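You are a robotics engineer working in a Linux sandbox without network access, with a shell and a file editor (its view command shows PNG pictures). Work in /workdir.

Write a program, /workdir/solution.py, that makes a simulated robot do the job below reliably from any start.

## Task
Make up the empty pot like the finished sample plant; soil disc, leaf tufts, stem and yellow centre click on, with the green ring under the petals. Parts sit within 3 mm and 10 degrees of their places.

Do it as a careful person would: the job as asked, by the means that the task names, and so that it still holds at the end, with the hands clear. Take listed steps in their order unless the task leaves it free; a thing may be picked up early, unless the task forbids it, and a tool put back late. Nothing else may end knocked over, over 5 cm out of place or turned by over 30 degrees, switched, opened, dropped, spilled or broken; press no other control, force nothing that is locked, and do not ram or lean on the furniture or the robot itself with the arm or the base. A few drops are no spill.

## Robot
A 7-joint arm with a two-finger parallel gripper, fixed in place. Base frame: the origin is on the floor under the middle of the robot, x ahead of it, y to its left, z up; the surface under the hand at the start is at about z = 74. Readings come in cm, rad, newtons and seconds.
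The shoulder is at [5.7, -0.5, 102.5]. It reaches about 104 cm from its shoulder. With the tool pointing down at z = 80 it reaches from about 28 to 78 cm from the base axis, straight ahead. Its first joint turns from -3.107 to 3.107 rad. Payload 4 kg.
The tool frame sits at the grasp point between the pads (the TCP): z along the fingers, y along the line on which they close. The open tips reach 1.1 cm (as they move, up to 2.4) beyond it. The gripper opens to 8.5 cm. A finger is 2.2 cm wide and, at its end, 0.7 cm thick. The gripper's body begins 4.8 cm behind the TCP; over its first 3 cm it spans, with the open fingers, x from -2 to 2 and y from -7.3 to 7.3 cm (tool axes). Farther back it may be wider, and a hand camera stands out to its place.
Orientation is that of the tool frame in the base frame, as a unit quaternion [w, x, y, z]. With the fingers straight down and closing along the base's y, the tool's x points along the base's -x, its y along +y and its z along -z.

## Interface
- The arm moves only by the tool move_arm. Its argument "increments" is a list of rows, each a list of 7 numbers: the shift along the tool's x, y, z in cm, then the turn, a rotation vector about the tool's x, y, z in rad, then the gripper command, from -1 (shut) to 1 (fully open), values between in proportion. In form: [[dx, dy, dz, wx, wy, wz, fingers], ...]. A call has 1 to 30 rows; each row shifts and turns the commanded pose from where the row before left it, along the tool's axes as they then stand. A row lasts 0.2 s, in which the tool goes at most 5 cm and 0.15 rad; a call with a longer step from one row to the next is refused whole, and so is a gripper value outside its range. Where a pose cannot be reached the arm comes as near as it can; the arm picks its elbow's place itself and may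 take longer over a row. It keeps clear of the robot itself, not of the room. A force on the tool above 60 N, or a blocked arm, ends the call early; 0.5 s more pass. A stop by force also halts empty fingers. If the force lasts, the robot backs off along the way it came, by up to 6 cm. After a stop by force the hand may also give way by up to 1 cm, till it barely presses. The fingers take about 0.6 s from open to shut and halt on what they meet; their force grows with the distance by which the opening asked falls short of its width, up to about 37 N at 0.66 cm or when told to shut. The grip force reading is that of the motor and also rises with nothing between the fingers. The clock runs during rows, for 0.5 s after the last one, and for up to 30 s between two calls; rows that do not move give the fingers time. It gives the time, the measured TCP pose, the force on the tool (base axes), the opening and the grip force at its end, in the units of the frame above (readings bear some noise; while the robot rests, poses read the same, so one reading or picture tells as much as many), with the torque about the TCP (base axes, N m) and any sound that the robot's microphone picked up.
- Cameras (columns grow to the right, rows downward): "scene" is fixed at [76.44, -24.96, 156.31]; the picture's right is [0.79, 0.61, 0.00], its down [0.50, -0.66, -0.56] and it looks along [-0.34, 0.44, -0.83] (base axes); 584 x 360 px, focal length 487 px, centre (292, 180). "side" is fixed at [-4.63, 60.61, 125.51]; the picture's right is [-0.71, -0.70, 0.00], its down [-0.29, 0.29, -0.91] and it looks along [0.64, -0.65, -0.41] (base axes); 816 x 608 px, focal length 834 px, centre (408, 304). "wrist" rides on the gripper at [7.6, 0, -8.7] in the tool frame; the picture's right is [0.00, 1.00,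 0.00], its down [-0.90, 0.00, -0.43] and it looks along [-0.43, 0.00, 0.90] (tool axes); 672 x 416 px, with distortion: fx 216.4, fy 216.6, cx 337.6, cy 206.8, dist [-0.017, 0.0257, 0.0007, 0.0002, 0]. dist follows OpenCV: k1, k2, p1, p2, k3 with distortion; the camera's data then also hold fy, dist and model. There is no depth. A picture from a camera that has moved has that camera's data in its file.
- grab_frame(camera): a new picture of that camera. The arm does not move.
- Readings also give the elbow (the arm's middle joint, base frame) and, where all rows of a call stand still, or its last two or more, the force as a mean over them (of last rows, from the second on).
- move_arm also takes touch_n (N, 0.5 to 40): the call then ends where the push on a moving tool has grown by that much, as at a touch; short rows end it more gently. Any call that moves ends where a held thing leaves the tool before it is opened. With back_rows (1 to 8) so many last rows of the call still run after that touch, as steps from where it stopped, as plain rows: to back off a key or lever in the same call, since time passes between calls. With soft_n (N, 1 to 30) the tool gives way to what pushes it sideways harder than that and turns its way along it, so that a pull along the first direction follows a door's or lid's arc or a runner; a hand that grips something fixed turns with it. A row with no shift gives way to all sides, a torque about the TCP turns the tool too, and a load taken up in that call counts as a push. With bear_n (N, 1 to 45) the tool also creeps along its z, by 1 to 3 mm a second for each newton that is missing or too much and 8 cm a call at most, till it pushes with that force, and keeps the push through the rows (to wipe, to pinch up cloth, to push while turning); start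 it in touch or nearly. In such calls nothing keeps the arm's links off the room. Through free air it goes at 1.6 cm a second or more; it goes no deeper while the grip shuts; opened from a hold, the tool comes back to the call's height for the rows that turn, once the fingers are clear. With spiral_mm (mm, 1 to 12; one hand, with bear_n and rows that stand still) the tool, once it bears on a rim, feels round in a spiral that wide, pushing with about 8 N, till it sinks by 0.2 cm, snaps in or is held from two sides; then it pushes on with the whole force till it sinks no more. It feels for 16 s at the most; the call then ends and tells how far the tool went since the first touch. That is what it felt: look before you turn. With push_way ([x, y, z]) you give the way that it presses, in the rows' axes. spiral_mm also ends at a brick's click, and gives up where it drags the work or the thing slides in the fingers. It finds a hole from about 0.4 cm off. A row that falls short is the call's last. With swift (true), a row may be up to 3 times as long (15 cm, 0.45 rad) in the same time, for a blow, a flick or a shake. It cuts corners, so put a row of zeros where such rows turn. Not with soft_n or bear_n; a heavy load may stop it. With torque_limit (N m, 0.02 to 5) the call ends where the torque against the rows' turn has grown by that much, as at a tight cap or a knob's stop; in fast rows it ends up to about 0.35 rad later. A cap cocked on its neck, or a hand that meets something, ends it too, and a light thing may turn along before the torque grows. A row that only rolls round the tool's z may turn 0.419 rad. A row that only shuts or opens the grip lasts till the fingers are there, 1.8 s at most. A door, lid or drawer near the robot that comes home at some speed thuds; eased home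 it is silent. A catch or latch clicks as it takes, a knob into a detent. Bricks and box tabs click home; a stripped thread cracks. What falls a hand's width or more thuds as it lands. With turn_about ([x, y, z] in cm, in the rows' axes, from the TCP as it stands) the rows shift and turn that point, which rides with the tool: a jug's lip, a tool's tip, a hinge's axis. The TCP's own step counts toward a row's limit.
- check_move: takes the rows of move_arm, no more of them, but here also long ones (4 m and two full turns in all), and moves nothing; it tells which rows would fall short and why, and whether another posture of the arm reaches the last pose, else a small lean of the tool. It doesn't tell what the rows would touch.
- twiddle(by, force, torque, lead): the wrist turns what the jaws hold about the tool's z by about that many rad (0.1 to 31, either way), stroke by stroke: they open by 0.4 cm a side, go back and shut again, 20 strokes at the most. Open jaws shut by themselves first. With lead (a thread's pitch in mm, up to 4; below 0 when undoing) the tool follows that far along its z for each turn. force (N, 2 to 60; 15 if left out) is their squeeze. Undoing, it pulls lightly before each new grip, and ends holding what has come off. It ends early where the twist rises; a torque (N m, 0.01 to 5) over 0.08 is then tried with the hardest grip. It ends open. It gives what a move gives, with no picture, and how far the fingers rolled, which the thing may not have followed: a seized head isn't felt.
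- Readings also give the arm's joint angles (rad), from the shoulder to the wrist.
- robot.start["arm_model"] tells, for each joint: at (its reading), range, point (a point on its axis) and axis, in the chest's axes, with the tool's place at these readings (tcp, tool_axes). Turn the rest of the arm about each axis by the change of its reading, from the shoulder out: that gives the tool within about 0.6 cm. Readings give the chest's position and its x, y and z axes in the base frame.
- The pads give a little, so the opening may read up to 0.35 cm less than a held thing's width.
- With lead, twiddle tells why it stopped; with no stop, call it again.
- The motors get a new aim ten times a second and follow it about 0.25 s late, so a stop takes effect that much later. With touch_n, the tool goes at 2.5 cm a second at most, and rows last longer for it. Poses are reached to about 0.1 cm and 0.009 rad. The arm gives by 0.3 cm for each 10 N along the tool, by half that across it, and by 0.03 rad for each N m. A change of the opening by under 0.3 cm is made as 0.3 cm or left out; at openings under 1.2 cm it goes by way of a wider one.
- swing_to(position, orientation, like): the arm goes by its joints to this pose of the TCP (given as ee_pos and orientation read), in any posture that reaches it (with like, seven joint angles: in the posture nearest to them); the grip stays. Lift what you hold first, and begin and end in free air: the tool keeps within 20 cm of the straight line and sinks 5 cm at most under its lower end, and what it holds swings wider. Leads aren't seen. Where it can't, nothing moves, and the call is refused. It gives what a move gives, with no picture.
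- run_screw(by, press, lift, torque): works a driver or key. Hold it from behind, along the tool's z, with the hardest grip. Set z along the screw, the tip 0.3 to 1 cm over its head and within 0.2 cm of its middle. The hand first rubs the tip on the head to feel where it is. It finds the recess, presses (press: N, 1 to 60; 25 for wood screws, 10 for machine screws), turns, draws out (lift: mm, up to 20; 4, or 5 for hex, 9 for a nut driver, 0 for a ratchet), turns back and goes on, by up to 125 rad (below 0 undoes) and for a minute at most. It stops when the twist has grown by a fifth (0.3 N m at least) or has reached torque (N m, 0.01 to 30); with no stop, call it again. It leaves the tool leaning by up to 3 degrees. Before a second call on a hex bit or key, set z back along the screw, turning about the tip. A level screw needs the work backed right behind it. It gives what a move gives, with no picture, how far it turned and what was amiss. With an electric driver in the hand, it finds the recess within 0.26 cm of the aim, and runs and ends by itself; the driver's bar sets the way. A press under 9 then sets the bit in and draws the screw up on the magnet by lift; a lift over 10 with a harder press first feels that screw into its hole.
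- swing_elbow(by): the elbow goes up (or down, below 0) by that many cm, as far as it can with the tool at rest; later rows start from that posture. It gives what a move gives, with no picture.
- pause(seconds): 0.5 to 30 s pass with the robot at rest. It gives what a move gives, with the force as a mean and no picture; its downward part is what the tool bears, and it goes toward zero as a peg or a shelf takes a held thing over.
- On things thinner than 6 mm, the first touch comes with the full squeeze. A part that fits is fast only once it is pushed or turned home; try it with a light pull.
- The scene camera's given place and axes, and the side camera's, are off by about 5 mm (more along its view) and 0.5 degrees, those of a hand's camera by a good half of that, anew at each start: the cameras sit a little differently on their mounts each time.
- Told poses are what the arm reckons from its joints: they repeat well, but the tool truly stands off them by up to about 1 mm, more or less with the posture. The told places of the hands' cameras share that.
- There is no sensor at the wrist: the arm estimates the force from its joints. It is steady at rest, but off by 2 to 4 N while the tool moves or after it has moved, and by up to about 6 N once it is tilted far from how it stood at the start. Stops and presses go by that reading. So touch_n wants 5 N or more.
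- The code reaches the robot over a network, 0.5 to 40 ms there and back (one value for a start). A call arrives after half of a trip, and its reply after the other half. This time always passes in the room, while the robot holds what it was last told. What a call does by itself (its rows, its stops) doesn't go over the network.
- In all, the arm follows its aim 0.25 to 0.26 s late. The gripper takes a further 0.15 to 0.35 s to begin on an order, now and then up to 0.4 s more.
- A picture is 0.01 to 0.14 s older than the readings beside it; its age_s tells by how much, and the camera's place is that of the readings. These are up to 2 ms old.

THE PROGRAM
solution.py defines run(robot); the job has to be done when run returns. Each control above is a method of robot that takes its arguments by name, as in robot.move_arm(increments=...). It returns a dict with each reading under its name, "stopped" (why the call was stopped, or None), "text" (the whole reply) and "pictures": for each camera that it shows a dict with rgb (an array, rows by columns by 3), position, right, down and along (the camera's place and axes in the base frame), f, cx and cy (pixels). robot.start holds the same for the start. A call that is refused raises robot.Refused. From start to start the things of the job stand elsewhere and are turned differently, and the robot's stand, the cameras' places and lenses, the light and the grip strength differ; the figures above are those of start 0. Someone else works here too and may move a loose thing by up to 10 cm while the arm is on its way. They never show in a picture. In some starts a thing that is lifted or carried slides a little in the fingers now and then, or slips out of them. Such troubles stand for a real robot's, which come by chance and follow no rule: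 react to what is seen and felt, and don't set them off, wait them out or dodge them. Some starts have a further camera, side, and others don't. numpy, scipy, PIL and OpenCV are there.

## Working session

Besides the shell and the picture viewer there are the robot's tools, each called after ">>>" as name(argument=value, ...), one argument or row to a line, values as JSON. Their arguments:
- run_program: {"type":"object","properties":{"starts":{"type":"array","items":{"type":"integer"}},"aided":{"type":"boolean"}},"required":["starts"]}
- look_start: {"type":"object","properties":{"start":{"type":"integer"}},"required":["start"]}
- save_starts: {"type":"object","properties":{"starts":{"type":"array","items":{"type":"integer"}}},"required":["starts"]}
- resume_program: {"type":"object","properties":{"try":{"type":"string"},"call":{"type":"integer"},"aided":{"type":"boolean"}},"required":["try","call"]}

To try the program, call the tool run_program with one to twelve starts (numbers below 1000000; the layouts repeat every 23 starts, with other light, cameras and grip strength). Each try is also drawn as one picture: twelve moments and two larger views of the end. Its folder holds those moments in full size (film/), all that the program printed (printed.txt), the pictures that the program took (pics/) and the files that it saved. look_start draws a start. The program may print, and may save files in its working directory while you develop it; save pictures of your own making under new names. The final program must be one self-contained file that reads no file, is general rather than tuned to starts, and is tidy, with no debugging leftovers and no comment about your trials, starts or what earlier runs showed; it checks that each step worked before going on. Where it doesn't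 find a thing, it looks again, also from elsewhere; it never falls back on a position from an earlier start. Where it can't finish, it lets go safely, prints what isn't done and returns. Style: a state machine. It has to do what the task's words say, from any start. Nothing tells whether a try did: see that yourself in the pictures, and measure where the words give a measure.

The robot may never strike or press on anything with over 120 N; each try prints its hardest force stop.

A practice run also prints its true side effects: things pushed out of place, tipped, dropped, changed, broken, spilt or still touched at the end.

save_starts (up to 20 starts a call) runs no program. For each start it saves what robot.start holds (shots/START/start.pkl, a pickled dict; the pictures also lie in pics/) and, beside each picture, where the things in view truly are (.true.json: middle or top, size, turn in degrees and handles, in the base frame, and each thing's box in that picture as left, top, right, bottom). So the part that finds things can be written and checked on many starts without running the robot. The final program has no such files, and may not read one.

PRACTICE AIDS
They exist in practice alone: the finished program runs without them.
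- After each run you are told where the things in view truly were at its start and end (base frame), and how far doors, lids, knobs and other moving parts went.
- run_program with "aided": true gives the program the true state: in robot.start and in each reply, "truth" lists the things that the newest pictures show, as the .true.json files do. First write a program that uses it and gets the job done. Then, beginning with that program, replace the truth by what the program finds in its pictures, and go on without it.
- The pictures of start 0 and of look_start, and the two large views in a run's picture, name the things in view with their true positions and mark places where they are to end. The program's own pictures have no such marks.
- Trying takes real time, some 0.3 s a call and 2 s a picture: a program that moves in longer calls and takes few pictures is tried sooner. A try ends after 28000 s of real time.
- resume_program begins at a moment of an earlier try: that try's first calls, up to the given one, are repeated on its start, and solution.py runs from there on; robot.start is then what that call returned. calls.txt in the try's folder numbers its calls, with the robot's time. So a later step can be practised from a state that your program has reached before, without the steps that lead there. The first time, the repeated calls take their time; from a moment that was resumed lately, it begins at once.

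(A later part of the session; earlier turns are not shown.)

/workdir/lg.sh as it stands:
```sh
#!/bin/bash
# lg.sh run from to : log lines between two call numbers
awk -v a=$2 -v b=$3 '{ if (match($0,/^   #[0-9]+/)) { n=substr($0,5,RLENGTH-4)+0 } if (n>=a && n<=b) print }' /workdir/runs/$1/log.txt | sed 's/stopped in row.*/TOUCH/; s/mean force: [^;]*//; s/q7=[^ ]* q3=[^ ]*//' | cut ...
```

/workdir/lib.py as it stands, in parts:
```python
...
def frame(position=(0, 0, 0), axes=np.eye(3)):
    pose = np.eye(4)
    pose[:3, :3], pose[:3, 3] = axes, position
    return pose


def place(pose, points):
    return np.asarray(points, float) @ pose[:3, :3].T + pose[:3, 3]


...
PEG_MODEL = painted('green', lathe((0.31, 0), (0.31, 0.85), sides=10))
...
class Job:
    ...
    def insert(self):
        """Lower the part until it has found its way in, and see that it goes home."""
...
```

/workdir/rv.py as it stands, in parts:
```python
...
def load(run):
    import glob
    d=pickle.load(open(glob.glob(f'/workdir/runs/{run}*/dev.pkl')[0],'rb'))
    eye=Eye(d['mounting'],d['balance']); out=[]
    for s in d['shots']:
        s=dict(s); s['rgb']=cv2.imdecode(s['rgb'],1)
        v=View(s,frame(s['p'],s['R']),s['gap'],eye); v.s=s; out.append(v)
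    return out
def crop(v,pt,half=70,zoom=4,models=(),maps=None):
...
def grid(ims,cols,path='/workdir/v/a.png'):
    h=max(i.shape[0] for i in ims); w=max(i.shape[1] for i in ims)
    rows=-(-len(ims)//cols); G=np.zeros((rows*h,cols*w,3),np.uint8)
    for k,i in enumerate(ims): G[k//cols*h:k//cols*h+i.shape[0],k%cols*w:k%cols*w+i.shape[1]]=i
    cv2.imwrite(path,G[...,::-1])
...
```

```bash
cd /workdir && sed -n 1,140p runs/019_start12/log.txt | cut -c1-230
```

```text
== find_work  t=0 call=0
   #1 2r  [50.29, -15.34, 108.08] F[0.5, -0.8, -1.3] g8.5 q7=-2.54 q3=0.77  
   #2 0r  [41.93, -12.4, 108.53] F[-0.1, -1.6, 0.9] g8.5 q7=0.09 q3=-0.28  
   #3 pic 0
== survey  t=9.3 call=3
   #4 13r  [43.5, -27.55, 102.01] F[0.8, -0.7, -1.1] g8.5 q7=0.72 q3=-0.19  
   #5 pic 1
   #6 14r  [63.5, -27.64, 102.02] F[-0.2, -0.2, 1.1] g8.5 q7=0.46 q3=-0.15  mean force: [0.19, -0.24, 0.6]
   #7 pic 2
   #8 18r  [63.52, -0.52, 102.2] F[0.3, -1.0, 0.4] g8.5 q7=-0.04 q3=-0.15  mean force: [0.37, -0.79, 0.28]
   #9 pic 3
   #10 18r  [63.54, 26.53, 101.99] F[-0.8, -1.9, 0.6] g8.5 q7=-0.55 q3=-0.14  
   #11 pic 4
   #12 15r  [43.46, 26.5, 101.98] F[1.0, -0.7, 0.4] g8.5 q7=-0.82 q3=-0.17  mean force: [0.59, -0.71, 0.73]
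   #13 pic 5
   #14 18r  [43.42, -0.52, 101.94] F[-0.2, 0.0, 0.5] g8.5 q7=0.03 q3=0.07  mean force: [-0.13, -0.29, 0.59]
   #15 pic 6
    pot [64.37 -5.86 78.61] lean 0 h0 err [-0.03  0.14  0.01] tilt 0
    petal ring [54.47 -6.39 75.55] lean 0 h0 err [ 0.07  0.21 -0.15] tilt 0
    stem [ 67.93 -16.36  81.22] lean 0 h0 err [0.03 0.14 0.02] tilt 0
    soil disc [55.19  8.17 76.56] lean 0 h0 err [ 0.09  0.17 -0.04] tilt 0
    green ring [ 51.51 -15.77  74.38] lean 0 h0 err [ 0.01  0.13 -0.12] tilt 0
    leaf tuft [66.43 12.31 78.67] lean 0 h0 err [ 0.03  0.21 -0.03] tilt 0
    leaf tuft [66.53 23.74 78.64] lean 0 h0 err [ 0.03  0.24 -0.06] tilt 0
    leaf tuft [72.25  9.99 78.65] lean 0 h0 err [ 0.05  0.19 -0.05] tilt 0
    yellow centre [ 75.54 -12.88  75.71] lean 0 h0 err [ 0.04  0.22 -0.09] tilt 0
    leaf tuft [43.2  18.25 77.69] lean 0 h0 err [ 0.    0.25 -0.11] tilt 0
    cpu 23.4
== steady_pot  t=34.0 call=15
   #16 15r  [61.94, 0.43, 90.34] F[0.3, -2.2, 0.1] g8.5 q7=-0.05 q3=0.09  
   #17 pic 7
   #18 9r  [55.44, -4.88, 90.42] F[1.8, 0.1, 0.6] g8.5 q7=0.05 q3=0.09  mean force: [1.65, -0.14, 0.53]
   #19 pic 8
   #20 9r  [60.81, -11.62, 90.41] F[0.4, -0.1, -0.8] g8.5 q7=0.16 q3=0.10  
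   #21 pic 9
    pot [64.39 -5.94 78.64] lean 0 h0 err [-0.01  0.06  0.04] tilt 0
== choose  t=65.6 call=21
== inspect soil disc t=65.6 call=21
   #22 18r  [50.78, 13.22, 84.31] F[-0.1, -1.2, 0.9] g8.5 q7=-0.04 q3=-0.02  
   #23 pic 10
   #24 9r  [46.44, 5.88, 84.34] F[1.7, -0.7, 0.1] g8.5 q7=0.10 q3=-0.02  mean force: [1.64, -1.0, 0.13]
   #25 pic 11
   #26 9r  [53.89, 1.56, 84.19] F[1.1, -0.9, 0.2] g8.5 q7=0.22 q3=-0.02  
   #27 pic 12
    soil disc [55.15  8.05 76.69] lean 0 h0 err [0.05 0.05 0.09] tilt 0
== grasp soil disc t=75.2 call=27
   #28 1r  [53.88, 1.57, 84.21] F[1.3, -1.1, 0.0] g3.18 q7=0.22 q3=-0.02  mean force: [1.2, -1.12, 0.14]
   #29 8r  [55.11, 8.04, 81.29] F[0.5, -0.8, -0.4] g3.18 q7=0.09 q3=-0.02  
   #30 pic 13
      fit n=7 v=1 score 0.93 moved [ 0.03 -0.01  0.  ] rot [0. 0. 0.]
   #31 1r  [55.21, 8.03, 81.35] F[0.7, -0.9, -0.1] g3.18 q7=0.09 q3=-0.02  
   #32 8r {'touch_n': 7} [55.19, 8.03, 78.45] F[0.4, -1.5, 0.8] g3.18 q7=0.09 q3=-0.02  
   #33 1r  [55.19, 8.03, 78.45] F[-0.3, -0.9, 0.9] g1.61 q7=0.09 q3=-0.02  mean force: [-0.11, -1.05, 0.78]
   #34 1r  [55.19, 8.03, 78.45] F[-0.3, -1.1, 1.0] g1.61 q7=0.09 q3=-0.02  mean force: [-0.28, -1.0, 0.85]
   #35 4r {'touch_n': 25} [55.25, 8.02, 79.94] F[0.2, -0.3, -1.3] g1.61 q7=0.09 q3=-0.02  
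   #36 1r  [55.2, 8.02, 82.49] F[0.8, -0.6, -1.0] g1.61 q7=0.09 q3=-0.02  
    held [-0.    0.    3.51] [-0. -0. -1.] soil disc [55.21  8.02 80.73] lean 1 h-173 err [0.11 0.02 0.03] tilt 0
== aim soil disc t=86.6 call=36
   #37 15r  [58.46, -9.34, 92.92] F[0.7, -0.8, 0.4] g1.61 q7=0.66 q3=-0.08  mean force: [0.53, -0.81, 0.54]
   #38 pic 14
      fit n=2 v=1 score 0.96 moved [-0.04 -0.06  0.  ] rot [0. 0. 0.]
      fit n=7 v=1 score 0.90 moved [-0.04 -0.11 -0.  ] rot [-0.   -0.    0.53]
    held [-0.09  0.08  3.51] [-0. -0. -1.] soil disc [58.41 -9.45 91.16] lean 0 h-117 err [ 0.01 -0.05  0.06] tilt 1
    seat [64.35 -6.   80.69] vs pot [0. 0. 0.] pot [64.35 -6.   78.64] lean 0 h0 err [-0.05 -0.    0.04] tilt 0
== insert soil disc t=90.2 call=38
   #39 2r  [64.44, -5.91, 92.92] F[0.8, -0.9, 1.0] g1.61 q7=0.59 q3=-0.07 rel [ 0.01 -0.04  8.72] 
   #40 2r  [64.35, -5.9, 86.6] F[0.9, -1.9, 1.5] g1.61 q7=0.58 q3=-0.07 rel [-0.04  0.    2.39] 
   #41 16r {'touch_n': 5.0} [64.47, -5.92, 84.38] F[1.1, 0.2, 0.1] g1.61 q7=0.58 q3=-0.07 rel [ 0.05 -0.07  0.17] stopped in row 16: the force on the tool changed by as much as was asked; the commanded pose now lies on the row's l
   #42 1r  [64.48, -5.86, 84.39] F[1.9, -2.3, -0.6] g1.61 q7=0.57 q3=-0.07 rel [ 0.09 -0.03  0.19] 
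   #43 4r {'bear_n': 8} [64.49, -5.85, 84.35] F[0.7, -2.7, 8.2] g1.61 q7=0.57 q3=-0.07 rel [ 0.12 -0.02  0.14] mean force: [0.77, -2.62, 6.45]
   #44 4r {'bear_n': 10} [64.5, -5.86, 84.35] F[-0.1, -1.8, 9.8] g1.61 q7=0.57 q3=-0.07 rel [ 0.12 -0.04  0.14] mean force: [0.0, -2.02, 9.37]
   #45 4r {'bear_n': 12} [64.52, -5.85, 84.34] F[-1.3, -1.7, 12.9] g1.61 q7=0.57 q3=-0.07 rel [ 0.14 -0.04  0.13] mean force: [-0.58, -2.42, 11.33]
   #46 1r  [64.48, -5.84, 84.33] F[2.2, -2.4, 11.2] g1.61 q7=0.57 q3=-0.07 rel [ 0.13 -0.03  0.12] 
   #47 1r  [64.48, -5.85, 84.34] F[0.5, -1.6, 12.3] g1.61 q7=0.57 q3=-0.07 rel [ 0.11 -0.03  0.13] 
   #48 4r {'bear_n': 14} [64.48, -5.85, 84.33] F[0.1, -1.5, 13.6] g1.61 q7=0.57 q3=-0.07 rel [ 0.11 -0.04  0.12] mean force: [0.13, -1.57, 13.26]
   #49 4r {'bear_n': 16} [64.5, -5.89, 84.25] F[0.4, -2.6, 15.6] g1.61 q7=0.57 q3=-0.07 rel [ 0.11 -0.07  0.04] mean force: [0.21, -2.09, 14.79] ; heard: snap
   #50 1r  [64.5, -5.89, 84.25] F[1.9, -0.7, 6.3] g1.61 q7=0.57 q3=-0.07 rel [ 0.1  -0.07  0.04] 
   #51 1r  [64.32, -5.87, 84.25] F[2.3, -0.7, -5.1] g1.61 q7=0.57 q3=-0.07 rel [-0.06  0.05  0.04] 
   #52 1r  [64.31, -5.87, 84.26] F[-1.2, -1.0, -1.0] g1.61 q7=0.57 q3=-0.07 rel [-0.08  0.05  0.06] 
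== release soil disc t=107.1 call=52
   #53 1r  [64.39, -5.88, 84.16] F[1.4, -1.0, 0.2] g2.45 q7=0.57 q3=-0.07  mean force: [0.2, -1.04, -0.17]
   #54 2r  [64.28, -5.86, 88.99] F[0.7, -0.4, 0.5] g2.45 q7=0.58 q3=-0.07  
   #55 pic 15
      fit n=9 v=1 score 0.96 moved [-0.09  0.07  0.  ] rot [ 0.    0.   -0.77]
>> soil disc fitted
== choose  t=109.2 call=55
== inspect leaf tuft t=109.2 call=55
   #56 15r  [67.89, 15.0, 88.65] F[0.6, -0.9, -0.3] g2.45 q7=0.03 q3=-0.01  
   #57 pic 16
   #58 10r  [70.9, 3.35, 88.51] F[1.1, 0.1, -0.4] g2.45 q7=0.21 q3=-0.01  
   #59 pic 17
    leaf tuft [72.26  9.91 78.78] lean 0 h0 err [0.06 0.11 0.08] tilt 0
== grasp leaf tuft t=115.6 call=59
   #60 1r  [70.91, 3.37, 88.53] F[1.1, 0.0, -0.4] g5.25 q7=0.21 q3=-0.01  mean force: [1.05, 0.02, -0.44]
   #61 8r  [72.27, 9.87, 85.24] F[-0.5, -0.6, 0.5] g5.25 q7=0.11 q3=-0.00  
   #62 pic 18
      fit n=3 v=1 score 0.80 moved [0.03 0.   0.  ] rot [0. 0. 0.]
   #63 1r  [72.22, 9.87, 85.18] F[-0.6, -0.5, 0.1] g5.25 q7=0.11 q3=-0.00  
   #64 8r {'touch_n': 7} [72.3, 9.95, 82.18] F[-0.2, -0.6, -0.2] g5.25 q7=0.11 q3=-0.00  
   #65 1r  [72.31, 9.95, 82.21] F[-0.1, -0.7, 0.2] g3.29 q7=0.11 q3=-0.00  mean force: [0.01, -0.59, 0.06]
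   #66 1r  [72.31, 9.95, 82.21] F[0.0, -0.7, 0.3] g3.29 q7=0.11 q3=-0.00  mean force: [0.02, -0.61, 0.22]
   #67 4r {'touch_n': 25} [72.33, 9.96, 83.66] F[0.4, -0.9, -0.7] g3.29 q7=0.11 q3=-0.00  
   #68 1r  [72.26, 9.94, 86.16] F[1.1, -1.0, -0.6] g3.29 q7=0.11 q3=-0.00  
    held [-0.02 -0.02  7.25] [-0.  0. -1.] leaf tuft [72.24  9.93 82.76] lean 0 h-172 err [0.04 0.13 0.06] tilt 0
== aim leaf tuft t=126.9 call=68
   #69 13r  [66.61, -4.11, 93.67] F[1.4, -0.6, -0.9] g3.29 q7=0.69 q3=-0.10  mean force: [1.39, -0.85, -0.38]
   #70 pic 19
      fit n=9 v=1 score 0.96 moved [-0.03  0.04  0.  ] rot [ 0.    0.   -0.07]
      fit n=1 v=1 score 0.52 moved [0.01 0.01 0.  ] rot [0. 0. 0.]
      fit n=2 v=1 score 0.84 moved [ 0.03 -0.1   0.  ] rot [-0.94 -0.32  0.  ]
    held [-0.06  0.07  7.25] [ 0.01 -0.01 -1.  ] leaf tuft [66.59 -4.16 90.27] lean 1 h97 err [0.09 0.04 0.07] tilt 0
    seat [66.52 -4.1  81.49] vs pot [0.01 0.01 0.  ] pot [64.23 -5.9  78.64] lean 0 h0 err [0.03 0.   0.04] tilt 0
== insert leaf tuft t=130.2 call=70
   #71 1r  [66.49, -4.05, 93.61] F[0.8, -1.5, 0.1] g3.29 q7=0.70 q3=-0.11 rel [-0.02  0.08  4.87] 
   #72 1r  [66.63, -4.15, 90.32] F[0.6, -0.8, 0.3] g3.29 q7=0.70 q3=-0.10 rel [ 0.03 -0.09  1.58] 
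   #73 1r  [66.51, -4.05, 90.49] F[0.5, -0.2, 0.5] g3.29 q7=0.70 q3=-0.11 rel [-0.    0.06  1.75] 
   #74 12r {'touch_n': 5.0} [66.58, -4.09, 88.94] F[-0.3, -1.1, 1.9] g3.25 q7=0.69 q3=-0.10 rel [ 0.03 -0.01  0.2 ] stopped in row 11: the force on the tool changed by as much as was asked; the commanded pose now lies on the row's
   #75 4r {'bear_n': 8} [66.58, -4.09, 88.92] F[-1.1, -0.9, 8.1] g3.25 q7=0.69 q3=-0.10 rel [ 0.06 -0.04  0.18] mean force: [-1.26, -1.01, 6.31]
   #76 1r  [66.55, -4.09, 88.92] F[0.5, -0.8, 6.9] g3.25 q7=0.69 q3=-0.10 rel [ 0.05 -0.04  0.18] 
   #77 4r {'bear_n': 10} [66.54, -4.1, 88.91] F[-0.3, -0.8, 9.7] g3.25 q7=0.69 q3=-0.10 rel [ 0.05 -0.04  0.17] mean force: [-0.55, -0.83, 9.36]
   #78 4r {'bear_n': 12} [66.58, -4.11, 88.9] F[-2.2, -0.8, 13.7] g3.25 q7=0.70 q3=-0.10 rel [ 0.05 -0.05  0.16] mean force: [-1.24, -0.79, 11.97]
   #79 1r  [66.5, -4.13, 88.9] F[1.0, 0.3, 11.7] g3.25 q7=0.70 q3=-0.11 rel [ 0.03 -0.07  0.16] 
   #80 4r {'bear_n': 14} [66.5, -4.14, 88.89] F[-0.4, 0.1, 14.7] g3.25 q7=0.70 q3=-0.11 rel [ 0.03 -0.08  0.15] mean force: [0.25, 0.14, 13.34]
   #81 4r {'bear_n': 16} [66.54, -4.1, 88.82] F[0.4, 0.4, 15.3] g3.25 q7=0.70 q3=-0.11 rel [ 0.07 -0.07  0.08] mean force: [0.03, 0.17, 15.08] ; heard: snap
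   #82 1r  [66.59, -4.07, 88.82] F[-0.5, -0.4, 6.0] g3.25 q7=0.69 q3=-0.10 rel [ 0.07 -0.06  0.08] 
   #83 1r  [66.56, -4.09, 88.87] F[0.5, -1.2, -3.6] g3.25 q7=0.69 q3=-0.10 rel [ 0.02 -0.05  0.13] 
   #84 1r  [66.57, -4.05, 88.84] F[-0.2, -0.3, -0.8] g3.25 q7=0.69 q3=-0.10 rel [ 0.05 -0.04  0.1 ] 
== release leaf tuft t=145.8 call=84
   #85 1r  [66.59, -4.06, 88.86] F[-0.4, -0.8, 1.3] g4.27 q7=0.70 q3=-0.11  mean force: [-0.22, -0.48, 0.65]
   #86 2r  [66.54, -4.06, 94.04] F[1.9, -0.5, -0.4] g4.27 q7=0.70 q3=-0.11  
   #87 pic 20
      fit n=12 v=1 score 0.90 moved [ 0.06 -0.01  0.  ] rot [0.  0.  0.2]
      fit n=3 v=1 score 0.81 moved [-0.01 -0.01  0.  ] rot [0. 0. 0.]
>> leaf tuft fitted
== choose  t=147.9 call=87
== inspect leaf tuft t=147.9 call=87
   #88 16r  [62.07, 17.34, 88.48] F[0.5, -0.4, 1.2] g4.27 q7=-0.04 q3=-0.01  
   #89 pic 21
   #90 10r  [65.01, 5.69, 88.52] F[1.8, -0.5, -0.1] g4.27 q7=0.16 q3=-0.02  mean force: [1.75, -0.75, -0.21]
   #91 pic 22
```

```bash
cd /workdir && cat xp.py; grep -n "heard" runs/011_start12/log.txt | cut -c1-260; for r in 012 013 014 015 016 017 018; do echo $r; head -c 600 runs/${r}_start12/printed.txt; done
```

```text
import numpy as np
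from scipy.spatial.transform import Rotation as Ro
class X:
    def __init__(s,robot):
        s.r=robot; s.d=robot.start; s.g=-1; s.show('start')
    @property
    def R(s):
        w,x,y,z=s.d['orientation']; return Ro.from_quat([x,y,z,w]).as_matrix()
    @property
    def F(s): return np.array(s.d['force'])
    def show(s,tag):
        d=s.d; m=[l for l in d['text'].split('\n') if l.startswith(('heard','mean','stopped','the tool'))]
        print(tag,d['ee_pos'],d['force'],'T',d['torque'],d['finger_gap'],' ; '.join(x[:60] for x in m)); s.t=d['text']
    def mv(s,v,n=1,tag='mv',still=0,**k):
        u=s.R.T@np.array(v,float)/n
        s.d=s.r.move_arm(increments=[[*map(float,u),0,0,0,s.g]]*n+[[0]*6+[s.g]]*still,**k); s.show(tag+str(np.round(v,2))+str(k or ''))
    def bear(s,f,n=5,way=(0,0,-1),**k):
        s.d=s.r.move_arm(increments=[[0]*6+[s.g]]*n,bear_n=f,push_way=[float(x) for x in s.R.T@np.array(way)],**k); s.show(f'bear{f}')
    def tr(s):
        d=s.r.grab_frame(camera='scene'); p=[t for t in d['truth'] if 'empty' in t['name']][0]['centre']
        print([(t['name'][-4:],t['centre'][2],t['tilt']) for t in d['truth'] if abs(t['centre'][0]-p[0])<1 and abs(t['centre'][1]-p[1])<1])
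    def pull(s):
        s.mv([0,0,max(0,s.F[2])*0.065]); s.mv([0,0,0.5]); s.mv([0,0,0.5]); s.tr()
70:   #43 5r {'bear_n': 20} [64.51, -5.92, 84.22] F[-4.5, 0.0, 19.4] g1.61 q7=0.57 q3=-0.07 rel [ 0.09 -0.08 -0.02] mean force: [-3.89, -0.52, 17.98] ; heard: snap
111:   #67 5r {'bear_n': 20} [66.8, -4.02, 88.83] F[-4.1, -2.0, 19.7] g3.25 q7=0.68 q3=-0.10 rel [ 0.11 -0.02  0.09] mean force: [-3.73, -1.82, 18.16] ; heard: snap
153:   #91 5r {'bear_n': 20} [66.43, -8.4, 88.81] F[-3.7, -2.1, 19.5] g3.36 q7=-0.65 q3=0.23 rel [0.17 0.07 0.08] mean force: [-3.37, -2.3, 18.22] ; heard: snap
195:   #115 5r {'bear_n': 20} [62.65, -3.6, 88.67] F[-3.3, -1.8, 19.8] g3.33 q7=2.03 q3=-0.49 rel [-0.14 -0.01 -0.05] mean force: [-2.99, -1.84, 18.19] ; heard: snap
238:   #140 5r {'bear_n': 20} [62.25, -7.88, 88.62] F[-3.0, 1.1, 20.1] g3.39 q7=-2.00 q3=0.59 rel [-0.12  0.02 -0.07] mean force: [-2.75, 1.04, 18.42] ; heard: snap
281:   #165 5r {'bear_n': 20} [64.6, -5.98, 93.95] F[-1.3, -0.9, 19.9] g1.15 q7=0.04 q3=0.07 rel [ 0.3   0.04 -0.04] mean force: [-0.7, -1.11, 18.11] ; heard: snap
473:   #299 5r {'bear_n': 20} [63.91, -5.92, 98.31] F[-3.5, 0.1, 19.2] g1.47 q7=-0.07 q3=-0.06 rel [ 0.19 -0.1   0.28] mean force: [-3.66, -0.16, 17.61] ; heard: snap, pop
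012
start [63.92, -5.98, 98.35] [0.4, -0.8, 4.9] 1.47 []
[('er pot', 78.6, 0), ('l ring', 93.8, 0), ('l ring', 95.1, 0), ('l disc', 82.4, 0), ('f tuft', 85.4, 0), ('f tuft', 85.4, 0), ('f tuft', 85.4, 0), ('f tuft', 85.4, 0), ('r stem', 89.6, 0), ('centre', 96.1, 0), (' board', 74.8, 0)]
up [63.86, -5.98, 98.58] [-0.3, -0.6, -0.5] 1.47 []
[('er pot', 78.6, 0), ('l ring', 94.0, 0), ('l ring', 95.3, 0), ('l disc', 82.7, 0), ('f tuft', 85.6, 0), ('f tuft', 85.6, 0), ('f tuft', 85.6, 0), ('f tuft', 85.6, 0), ('r stem', 89.9, 0), ('centre', 96.4, 0), (' board', 74.8, 0)]
up [63.85, -6.0, 99.28] [-1.7, 013
start [64.5, -5.92, 84.24] [-4.5, 0.0, 19.4] 1.61 ['heard: snap']
[('er pot', 78.6, 0), ('l disc', 82.5, 0), (' board', 74.8, 0)]
up [64.49, -5.92, 84.24] [-1.1, -0.5, 11.2] 1.61 []
[('er pot', 78.6, 0), ('l disc', 82.5, 0), (' board', 74.8, 0)]
up [64.49, -5.92, 84.24] [2.1, -0.8, 2.7] 1.61 []
[('er pot', 78.6, 0), ('l disc', 82.5, 0), (' board', 74.8, 0)]
up [64.29, -5.91, 84.39] [0.8, -1.5, -6.5] 1.61 []
[('er pot', 78.8, 0), ('l disc', 82.6, 0), (' board', 74.8, 0)]
up [64.37, -5.88, 85.11] [1.3, 0.7, -7.7] 1.61 []
[('er pot', 79.5, 0), ('l disc', 83.3, 0), (' board', 74.8, 0)]
014
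start [63.86, -5.95, 98.48] [-0.1, -0.5, 1.4] T [0.41, 0.23, -0.01] 1.47 stopped in row 9: the force on the tool changed by as much a
bear6 [63.89, -5.94, 98.47] [-0.9, -0.3, 5.6] T [0.46, 0.04, -0.06] 1.47 mean force: [-0.46, -0.35, 4.22]
bear10 [63.89, -5.95, 98.46] [-1.6, -0.2, 9.3] T [0.35, -0.03, 0.01] 1.47 mean force: [-1.56, -0.06, 8.5]
bear13 [63.92, -5.92, 98.43] [-2.7, -0.3, 13.1] T [0.31, -0.02, 0.01] 1.47 mean force: [-2.68, -0.26, 12.19]
bear15 [63.93, -5.89, 98.33] [-3.9, 0.3, 14.7] T [0.21, 0.17, -0.04] 1.47 mean force: [-3.38, -0.14, 14.24] ; heard: snap
bear15 [63.93, -5.9, 98015
start [63.86, -5.95, 98.48] [-0.1, -0.5, 1.4] T [0.41, 0.23, -0.01] 1.47 stopped in row 9: the force on the tool changed by as much a
bear10 [63.89, -5.94, 98.46] [-1.4, -0.9, 9.2] T [0.51, 0.08, 0.01] 1.47 mean force: [-1.05, -0.57, 7.19]
bear13 [63.93, -5.91, 98.45] [-2.7, -0.8, 12.9] T [0.48, 0.1, 0.02] 1.47 mean force: [-2.4, -0.8, 11.86]
bear15 [63.94, -5.9, 98.31] [-3.7, 0.1, 14.3] T [0.38, 0.19, 0.0] 1.47 mean force: [-3.23, -0.54, 14.2] ; heard: snap
bear18 [63.94, -5.93, 98.3] [-3.9, 0.8, 18.5] T [0.37, 0.28, 0.08] 1.47 mean force: [-3.97, 0.38, 17.28]
bear21 [63.96, -5.93, 98.29] [-4016
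start [63.62, -6.03, 99.02] [0.8, -1.2, -0.5] T [0.14, 0.28, -0.07] 1.47 
mv[0.2 0.  0. ] [63.78, -6.0, 98.97] [0.4, -1.4, 0.0] T [0.18, 0.14, 0.1] 1.47 
mv[ 0.   0.  -1.5]{'touch_n': 5} [63.78, -5.97, 98.45] [-0.2, -1.3, 0.9] T [0.35, 0.13, 0.19] 1.47 stopped in row 7: the force on the tool changed by as much a
bear10 [63.88, -5.96, 98.42] [-1.1, -1.4, 9.6] T [0.4, 0.17, 0.1] 1.47 mean force: [-0.58, -1.21, 7.35]
bear13 [63.9, -5.99, 98.41] [-1.2, -0.8, 12.7] T [0.36, -0.02, -0.01] 1.47 mean force: [-1.25, -0.86, 11.74]
bear16 [64.04, -6.01, 98.35] [-1.0, -0.7, 16.3] T [0.18, -0.03, 0.18] 1.4017
start [63.62, -6.03, 99.02] [0.8, -1.2, -0.5] T [0.14, 0.28, -0.07] 1.47 
mv[0.2 0.  2.5] [63.78, -5.99, 101.56] [-0.6, -1.0, -0.3] T [0.14, -0.04, -0.21] 1.47 
[(' pot', 78.6, 0), ('ring', 97.0, 1), ('ring', 98.3, 1), ('disc', 85.7, 1), ('stem', 92.9, 1), ('ntre', 99.4, 1)]
mv[ 0  0 -4]{'touch_n': 5} [63.81, -5.98, 98.45] [0.4, -0.1, 0.5] T [0.42, -0.04, -0.07] 1.47 stopped in row 19: the force on the tool changed by as much 
bear10 [63.8, -5.97, 98.42] [0.3, 0.0, 8.6] T [0.45, 0.05, -0.04] 1.47 mean force: [0.47, 0.12, 7.01]
bear13 [63.91, -5.98, 98.41] [-0.4, 0.3, 12.1] T [0.29, -0.05, -0.1018
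start [63.62, -6.03, 99.02] [0.8, -1.2, -0.5] T [0.14, 0.28, -0.07] 1.47 
mv[0.2 0.  0. ] [63.78, -6.0, 98.97] [0.4, -1.4, 0.0] T [0.18, 0.14, 0.1] 1.47 
mv[ 0.   0.  -1.5]{'touch_n': 5} [63.78, -5.97, 98.45] [-0.2, -1.3, 0.9] T [0.35, 0.13, 0.19] 1.47 stopped in row 7: the force on the tool changed by as much a
at [64.91, -1.89, 84.83] [1.4, 0.2, -0.7] T [0.05, 0.19, -0.05] 0.0 mean force: [1.46, 0.24, -0.7]
mv[ 0  0 -2]{'touch_n': 5} [64.98, -1.85, 84.19] [1.5, -1.5, 0.7] T [0.15, 0.13, -0.21] 0.0 stopped in row 7: the force on the tool changed by as much a
[(' pot', 78.6, 0), ('ring', 93.9,
```

```bash
cd /workdir && for r in 012 016 017; do echo == $r; cat runs/${r}_start12/printed.txt | cut -c1-200; done
```

```text
== 012
start [63.92, -5.98, 98.35] [0.4, -0.8, 4.9] 1.47 []
[('er pot', 78.6, 0), ('l ring', 93.8, 0), ('l ring', 95.1, 0), ('l disc', 82.4, 0), ('f tuft', 85.4, 0), ('f tuft', 85.4, 0), ('f tuft', 85.4, 0), ('f tuft', 85.4, 0), ('r stem', 89.6, 0), ('centre',
up [63.86, -5.98, 98.58] [-0.3, -0.6, -0.5] 1.47 []
[('er pot', 78.6, 0), ('l ring', 94.0, 0), ('l ring', 95.3, 0), ('l disc', 82.7, 0), ('f tuft', 85.6, 0), ('f tuft', 85.6, 0), ('f tuft', 85.6, 0), ('f tuft', 85.6, 0), ('r stem', 89.9, 0), ('centre',
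up [63.85, -6.0, 99.28] [-1.7, -1.0, -1.1] 1.47 []
[('er pot', 78.6, 0), ('l ring', 94.8, 0), ('l ring', 96.0, 0), ('l disc', 83.4, 0), ('f tuft', 86.3, 0), ('f tuft', 86.3, 0), ('f tuft', 86.3, 0), ('f tuft', 86.3, 0), ('r stem', 90.6, 0), ('centre',
up [63.86, -6.0, 99.84] [-0.4, -0.6, -0.5] 1.47 []
[('er pot', 78.6, 0), ('l ring', 95.3, 0), ('l ring', 96.6, 0), ('l disc', 84.0, 0), ('f tuft', 86.9, 0), ('f tuft', 86.9, 0), ('f tuft', 86.9, 0), ('f tuft', 86.9, 0), ('r stem', 91.1, 0), ('centre',
up [63.86, -6.01, 100.46] [0.3, -0.6, -0.9] 1.47 []
[('er pot', 78.6, 0), ('l ring', 95.9, 0), ('l ring', 97.2, 0), ('l disc', 84.6, 0), ('f tuft', 87.5, 0), ('f tuft', 87.5, 0), ('f tuft', 87.5, 0), ('f tuft', 87.5, 0), ('r stem', 91.7, 0), ('centre',
== 016
start [63.62, -6.03, 99.02] [0.8, -1.2, -0.5] T [0.14, 0.28, -0.07] 1.47 
mv[0.2 0.  0. ] [63.78, -6.0, 98.97] [0.4, -1.4, 0.0] T [0.18, 0.14, 0.1] 1.47 
mv[ 0.   0.  -1.5]{'touch_n': 5} [63.78, -5.97, 98.45] [-0.2, -1.3, 0.9] T [0.35, 0.13, 0.19] 1.47 stopped in row 7: the force on the tool changed by as much a
bear10 [63.88, -5.96, 98.42] [-1.1, -1.4, 9.6] T [0.4, 0.17, 0.1] 1.47 mean force: [-0.58, -1.21, 7.35]
bear13 [63.9, -5.99, 98.41] [-1.2, -0.8, 12.7] T [0.36, -0.02, -0.01] 1.47 mean force: [-1.25, -0.86, 11.74]
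bear16 [64.04, -6.01, 98.35] [-1.0, -0.7, 16.3] T [0.18, -0.03, 0.18] 1.47 mean force: [-1.13, -0.76, 14.8]
bear19 [63.97, -5.95, 98.3] [-3.5, 0.0, 18.5] T [0.21, -0.05, -0.11] 1.47 mean force: [-2.81, -0.2, 17.8]
mv[-0.1  0.   0. ] [63.94, -5.96, 98.3] [-2.4, 0.1, 18.3] T [0.25, -0.1, -0.16] 1.47 
bear22 [63.96, -5.96, 98.29] [-3.2, 0.2, 22.4] T [0.25, -0.04, -0.14] 1.47 mean force: [-2.99, 0.23, 21.35]
mv[-0.1  0.   0. ] [63.92, -5.97, 98.29] [-2.1, 0.5, 22.1] T [0.19, -0.1, -0.16] 1.47 
bear25 [63.92, -5.97, 98.29] [-2.3, 0.5, 24.7] T [0.2, -0.08, -0.17] 1.47 mean force: [-2.26, 0.54, 24.2]
mv[-0.1  0.   0. ] [63.88, -5.94, 98.28] [-0.6, -0.2, 24.3] T [0.18, -0.23, -0.15] 1.47 
mv[0.   0.   1.58] [63.67, -5.99, 98.32] [2.0, -0.6, 4.4] T [0.25, 0.1, -0.09] 1.47 
mv[0.  0.  0.5] [63.55, -5.99, 98.49] [0.7, -1.3, 0.3] T [0.23, -0.05, 0.11] 1.47 
mv[0.  0.  0.5] [63.51, -5.97, 98.98] [0.3, -1.2, -0.7] T [0.36, 0.26, -0.05] 1.47 
[(' pot', 78.6, 0), ('ring', 94.5, 1), ('ring', 95.8, 1), ('disc', 83.1, 1), ('stem', 90.3, 1), ('ntre', 96.8, 1)]
== 017
start [63.62, -6.03, 99.02] [0.8, -1.2, -0.5] T [0.14, 0.28, -0.07] 1.47 
mv[0.2 0.  2.5] [63.78, -5.99, 101.56] [-0.6, -1.0, -0.3] T [0.14, -0.04, -0.21] 1.47 
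[(' pot', 78.6, 0), ('ring', 97.0, 1), ('ring', 98.3, 1), ('disc', 85.7, 1), ('stem', 92.9, 1), ('ntre', 99.4, 1)]
mv[ 0  0 -4]{'touch_n': 5} [63.81, -5.98, 98.45] [0.4, -0.1, 0.5] T [0.42, -0.04, -0.07] 1.47 stopped in row 19: the force on the tool changed by as much 
bear10 [63.8, -5.97, 98.42] [0.3, 0.0, 8.6] T [0.45, 0.05, -0.04] 1.47 mean force: [0.47, 0.12, 7.01]
bear13 [63.91, -5.98, 98.41] [-0.4, 0.3, 12.1] T [0.29, -0.05, -0.12] 1.47 mean force: [-0.25, 0.19, 11.4]
bear16 [63.94, -6.02, 98.39] [0.0, -0.1, 14.3] T [0.33, 0.22, 0.05] 1.47 mean force: [-0.06, 0.07, 13.9]
bear19 [63.96, -5.96, 98.3] [-1.7, 0.3, 18.2] T [0.24, 0.13, 0.05] 1.47 mean force: [-1.11, 0.05, 16.76]
mv[-0.1  0.   0. ] [63.92, -5.96, 98.3] [-0.5, 0.3, 17.8] T [0.24, 0.18, 0.17] 1.47 
bear22 [63.94, -5.97, 98.29] [-1.2, 0.3, 21.7] T [0.25, 0.16, 0.16] 1.47 mean force: [-0.98, 0.34, 20.58]
bear25 [63.97, -5.97, 98.29] [-2.3, 0.4, 24.3] T [0.26, 0.18, 0.16] 1.47 mean force: [-1.97, 0.42, 23.41]
mv[-0.1  0.   0. ] [63.93, -5.95, 98.29] [-0.6, -0.6, 23.9] T [0.18, 0.17, 0.18] 1.47 
[(' pot', 78.6, 0), ('ring', 93.8, 0), ('ring', 95.1, 0), ('disc', 82.4, 0), ('stem', 89.6, 0), ('ntre', 96.1, 0)]
mv[0.   0.   1.55] [63.74, -5.98, 98.3] [2.0, -0.4, 4.4] T [0.26, 0.06, 0.01] 1.47 
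mv[0.  0.  0.5] [63.62, -6.01, 98.47] [1.4, -0.6, 1.2] T [0.25, 0.05, -0.25] 1.47 
mv[0.  0.  0.5] [63.61, -5.97, 98.9] [0.0, 0.1, -0.1] T [0.24, -0.06, -0.13] 1.47 
[(' pot', 78.6, 0), ('ring', 94.4, 1), ('ring', 95.7, 1), ('disc', 83.0, 1), ('stem', 90.2, 1), ('ntre', 96.7, 1)]
```

```bash
cd /workdir && ./lg.sh 019_start12 183 216 230
```

```text
   #183 1r  [62.47, -4.11, 88.89] F[1.0, -0.4, -5.8] g3.39  rel [-0.    0.1   0.13] 
   #184 1r  [62.5, -4.01, 88.91] F[-0.6, 0.2, -1.2] g3.39  rel [0.02 0.02 0.14] 
== release leaf tuft t=275.8 call=184
   #185 1r  [62.52, -3.95, 88.97] F[-0.7, 1.8, 0.5] g4.27   
   #186 2r  [62.52, -4.06, 94.2] F[0.3, -0.5, 0.4] g4.27   
   #187 pic 35
      fit n=21 v=1 score 0.82 moved [-0.08  0.11  0.  ] rot [0.   0.   0.08]
      fit n=3 v=1 score 0.76 moved [ 0.06 -0.04  0.  ] rot [0. 0. 0.]
>> leaf tuft fitted
== choose  t=277.9 call=187
== inspect stem t=277.9 call=187
   #188 26r  [68.39, -9.56, 93.54] F[0.4, -0.4, 0.4] g4.27   
   #189 pic 36
   #190 11r  [62.3, -20.09, 93.5] F[0.8, -1.3, 0.2] g4.27   
   #191 pic 37
    stem [ 68.   -16.34  81.2 ] lean 0 h0 err [0.1  0.16 0.  ] tilt 0
== grasp stem t=286.8 call=191
   #192 1r  [62.3, -20.08, 93.47] F[0.7, -1.3, 0.2] g2.8   
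   #193 8r  [68.04, -16.37, 90.49] F[-0.3, -0.4, 1.9] g2.8   
   #194 pic 38
      fit n=4 v=1 score 0.89 moved [-0.03 -0.02  0.  ] rot [0. 0. 0.]
   #195 1r  [68.02, -16.31, 90.44] F[-0.2, -0.7, 1.0] g2.8   
   #196 13r {'touch_n': 7} [67.95, -16.39, 85.65] F[0.7, -2.0, -0.1] g2.8   
   #197 1r  [67.96, -16.4, 85.66] F[1.1, -1.8, 0.1] g1.15   
   #198 1r  [67.96, -16.4, 85.66] F[1.0, -1.9, 0.2] g1.15   
   #199 4r {'touch_n': 25} [67.99, -16.39, 87.14] F[0.7, -0.5, 1.1] g1.15   
   #200 1r  [67.92, -16.35, 89.6] F[0.1, 0.2, -0.5] g1.15   
    held [ 0.02 -0.04 10.77] [-0.  0. -1.] stem [ 67.92 -16.36  85.15] lean 0 h91 err [ 0.02  0.04 -0.05] tilt 0
== aim stem t=298.4 call=200
   #201 13r  [64.22, -6.11, 100.0] F[-0.3, -2.4, 1.0] g1.15   
   #202 pic 39
      fit n=21 v=1 score 0.79 moved [0.01 0.13 0.  ] rot [0.   0.   0.27]
      fit n=1 v=1 score 0.43 moved [ 0.12 -0.2   0.  ] rot [0. 0. 0.]
      fit n=3 v=1 score 0.85 moved [-0.11 -0.03  0.  ] rot [-0.19  0.64 -0.  ]
    held [-0.09 -0.   10.77] [ 0.01  0.   -1.  ] stem [64.2  -6.13 95.55] lean 0 h21 err [ 0.    0.07 -0.05] tilt 0
    seat [64.21 -5.9  83.29] vs pot [0. 0. 0.] pot [64.21 -5.9  78.64] lean 0 h0 err [0.11 0.1  0.04] tilt 0
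== insert stem t=301.6 call=202
   #203 1r  [64.16, -5.87, 99.94] F[1.0, -2.6, -0.3] g1.15  rel [-0.03  0.01  5.88] 
   #204 2r  [64.17, -5.88, 95.68] F[1.4, -0.4, 1.0] g1.15  rel [-0.02  0.    1.62] 
   #205 12r {'touch_n': 5.0} [64.17, -5.91, 94.93] F[0.5, -2.1, 0.1] g1.15  rel [-0.04  0.06  0.87] TOUCH
   #206 4r {'bear_n': 8, 'spiral_mm': 5} [63.74, -5.73, 93.87] F[0.9, -2.3, 7.0] g1.15  rel [-0.4   0.16 -0.19] ; the tool went since the first touch: [-0.51, 0.19, -0.29]
   #207 1r  [63.76, -5.77, 93.87] F[0.6, -1.4, 7.3] g1.15  rel [-0.4   0.15 -0.19] 
   #208 4r {'bear_n': 8} [63.78, -5.78, 93.87] F[0.0, -1.0, 8.8] g1.15  rel [-0.38  0.14 -0.19] 
   #209 1r  [63.71, -5.77, 93.85] F[1.2, -1.0, 7.2] g1.15  rel [-0.41  0.17 -0.21] 
   #210 4r {'bear_n': 10} [63.69, -5.78, 93.84] F[0.8, -1.1, 9.4] g1.15  rel [-0.42  0.16 -0.22] 
   #211 4r {'bear_n': 12} [63.69, -5.79, 93.83] F[0.2, -1.1, 12.2] g1.15  rel [-0.4   0.15 -0.23] 
   #212 1r  [63.59, -5.79, 93.87] F[0.8, -0.5, 10.6] g1.15  rel [-0.5   0.14 -0.19] 
   #213 4r {'bear_n': 14} [63.6, -5.8, 93.85] F[0.0, -0.6, 13.6] g1.15  rel [-0.47  0.13 -0.21] 
   #214 1r  [63.54, -5.81, 93.76] F[1.6, -0.2, 12.2] g1.15  rel [-0.53  0.12 -0.3 ] heard: snap
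   #215 1r  [63.72, -5.78, 93.76] F[0.5, -2.4, 6.9] g1.15  rel [-0.48  0.13 -0.3 ] 
   #216 1r  [63.63, -5.56, 93.81] F[1.5, -1.7, -4.4] g1.15  rel [-0.63  0.3  -0.25] 
```

```bash
cd /workdir && cat > /tmp/t1.py <<'E'
import sys; sys.path.insert(0,'/workdir')
from rv import *
V=load('019_start12')
ims=[]
for i,seat in ((19,[66.52,-4.1,81.49]),(39,[64.21,-5.9,83.29])):
    v=V[i]; s=np.array(seat)
    M=[([place(frame(s),x) for _,_,x in PEG_MODEL],(255,0,0))]
    ims+= [crop(v,s,30,8,M),crop(v,s,30,8,M,['green']),crop(v,s,80,3,M)]
grid(ims,3)
E
python3 /tmp/t1.py
```

```text
(no output)
```

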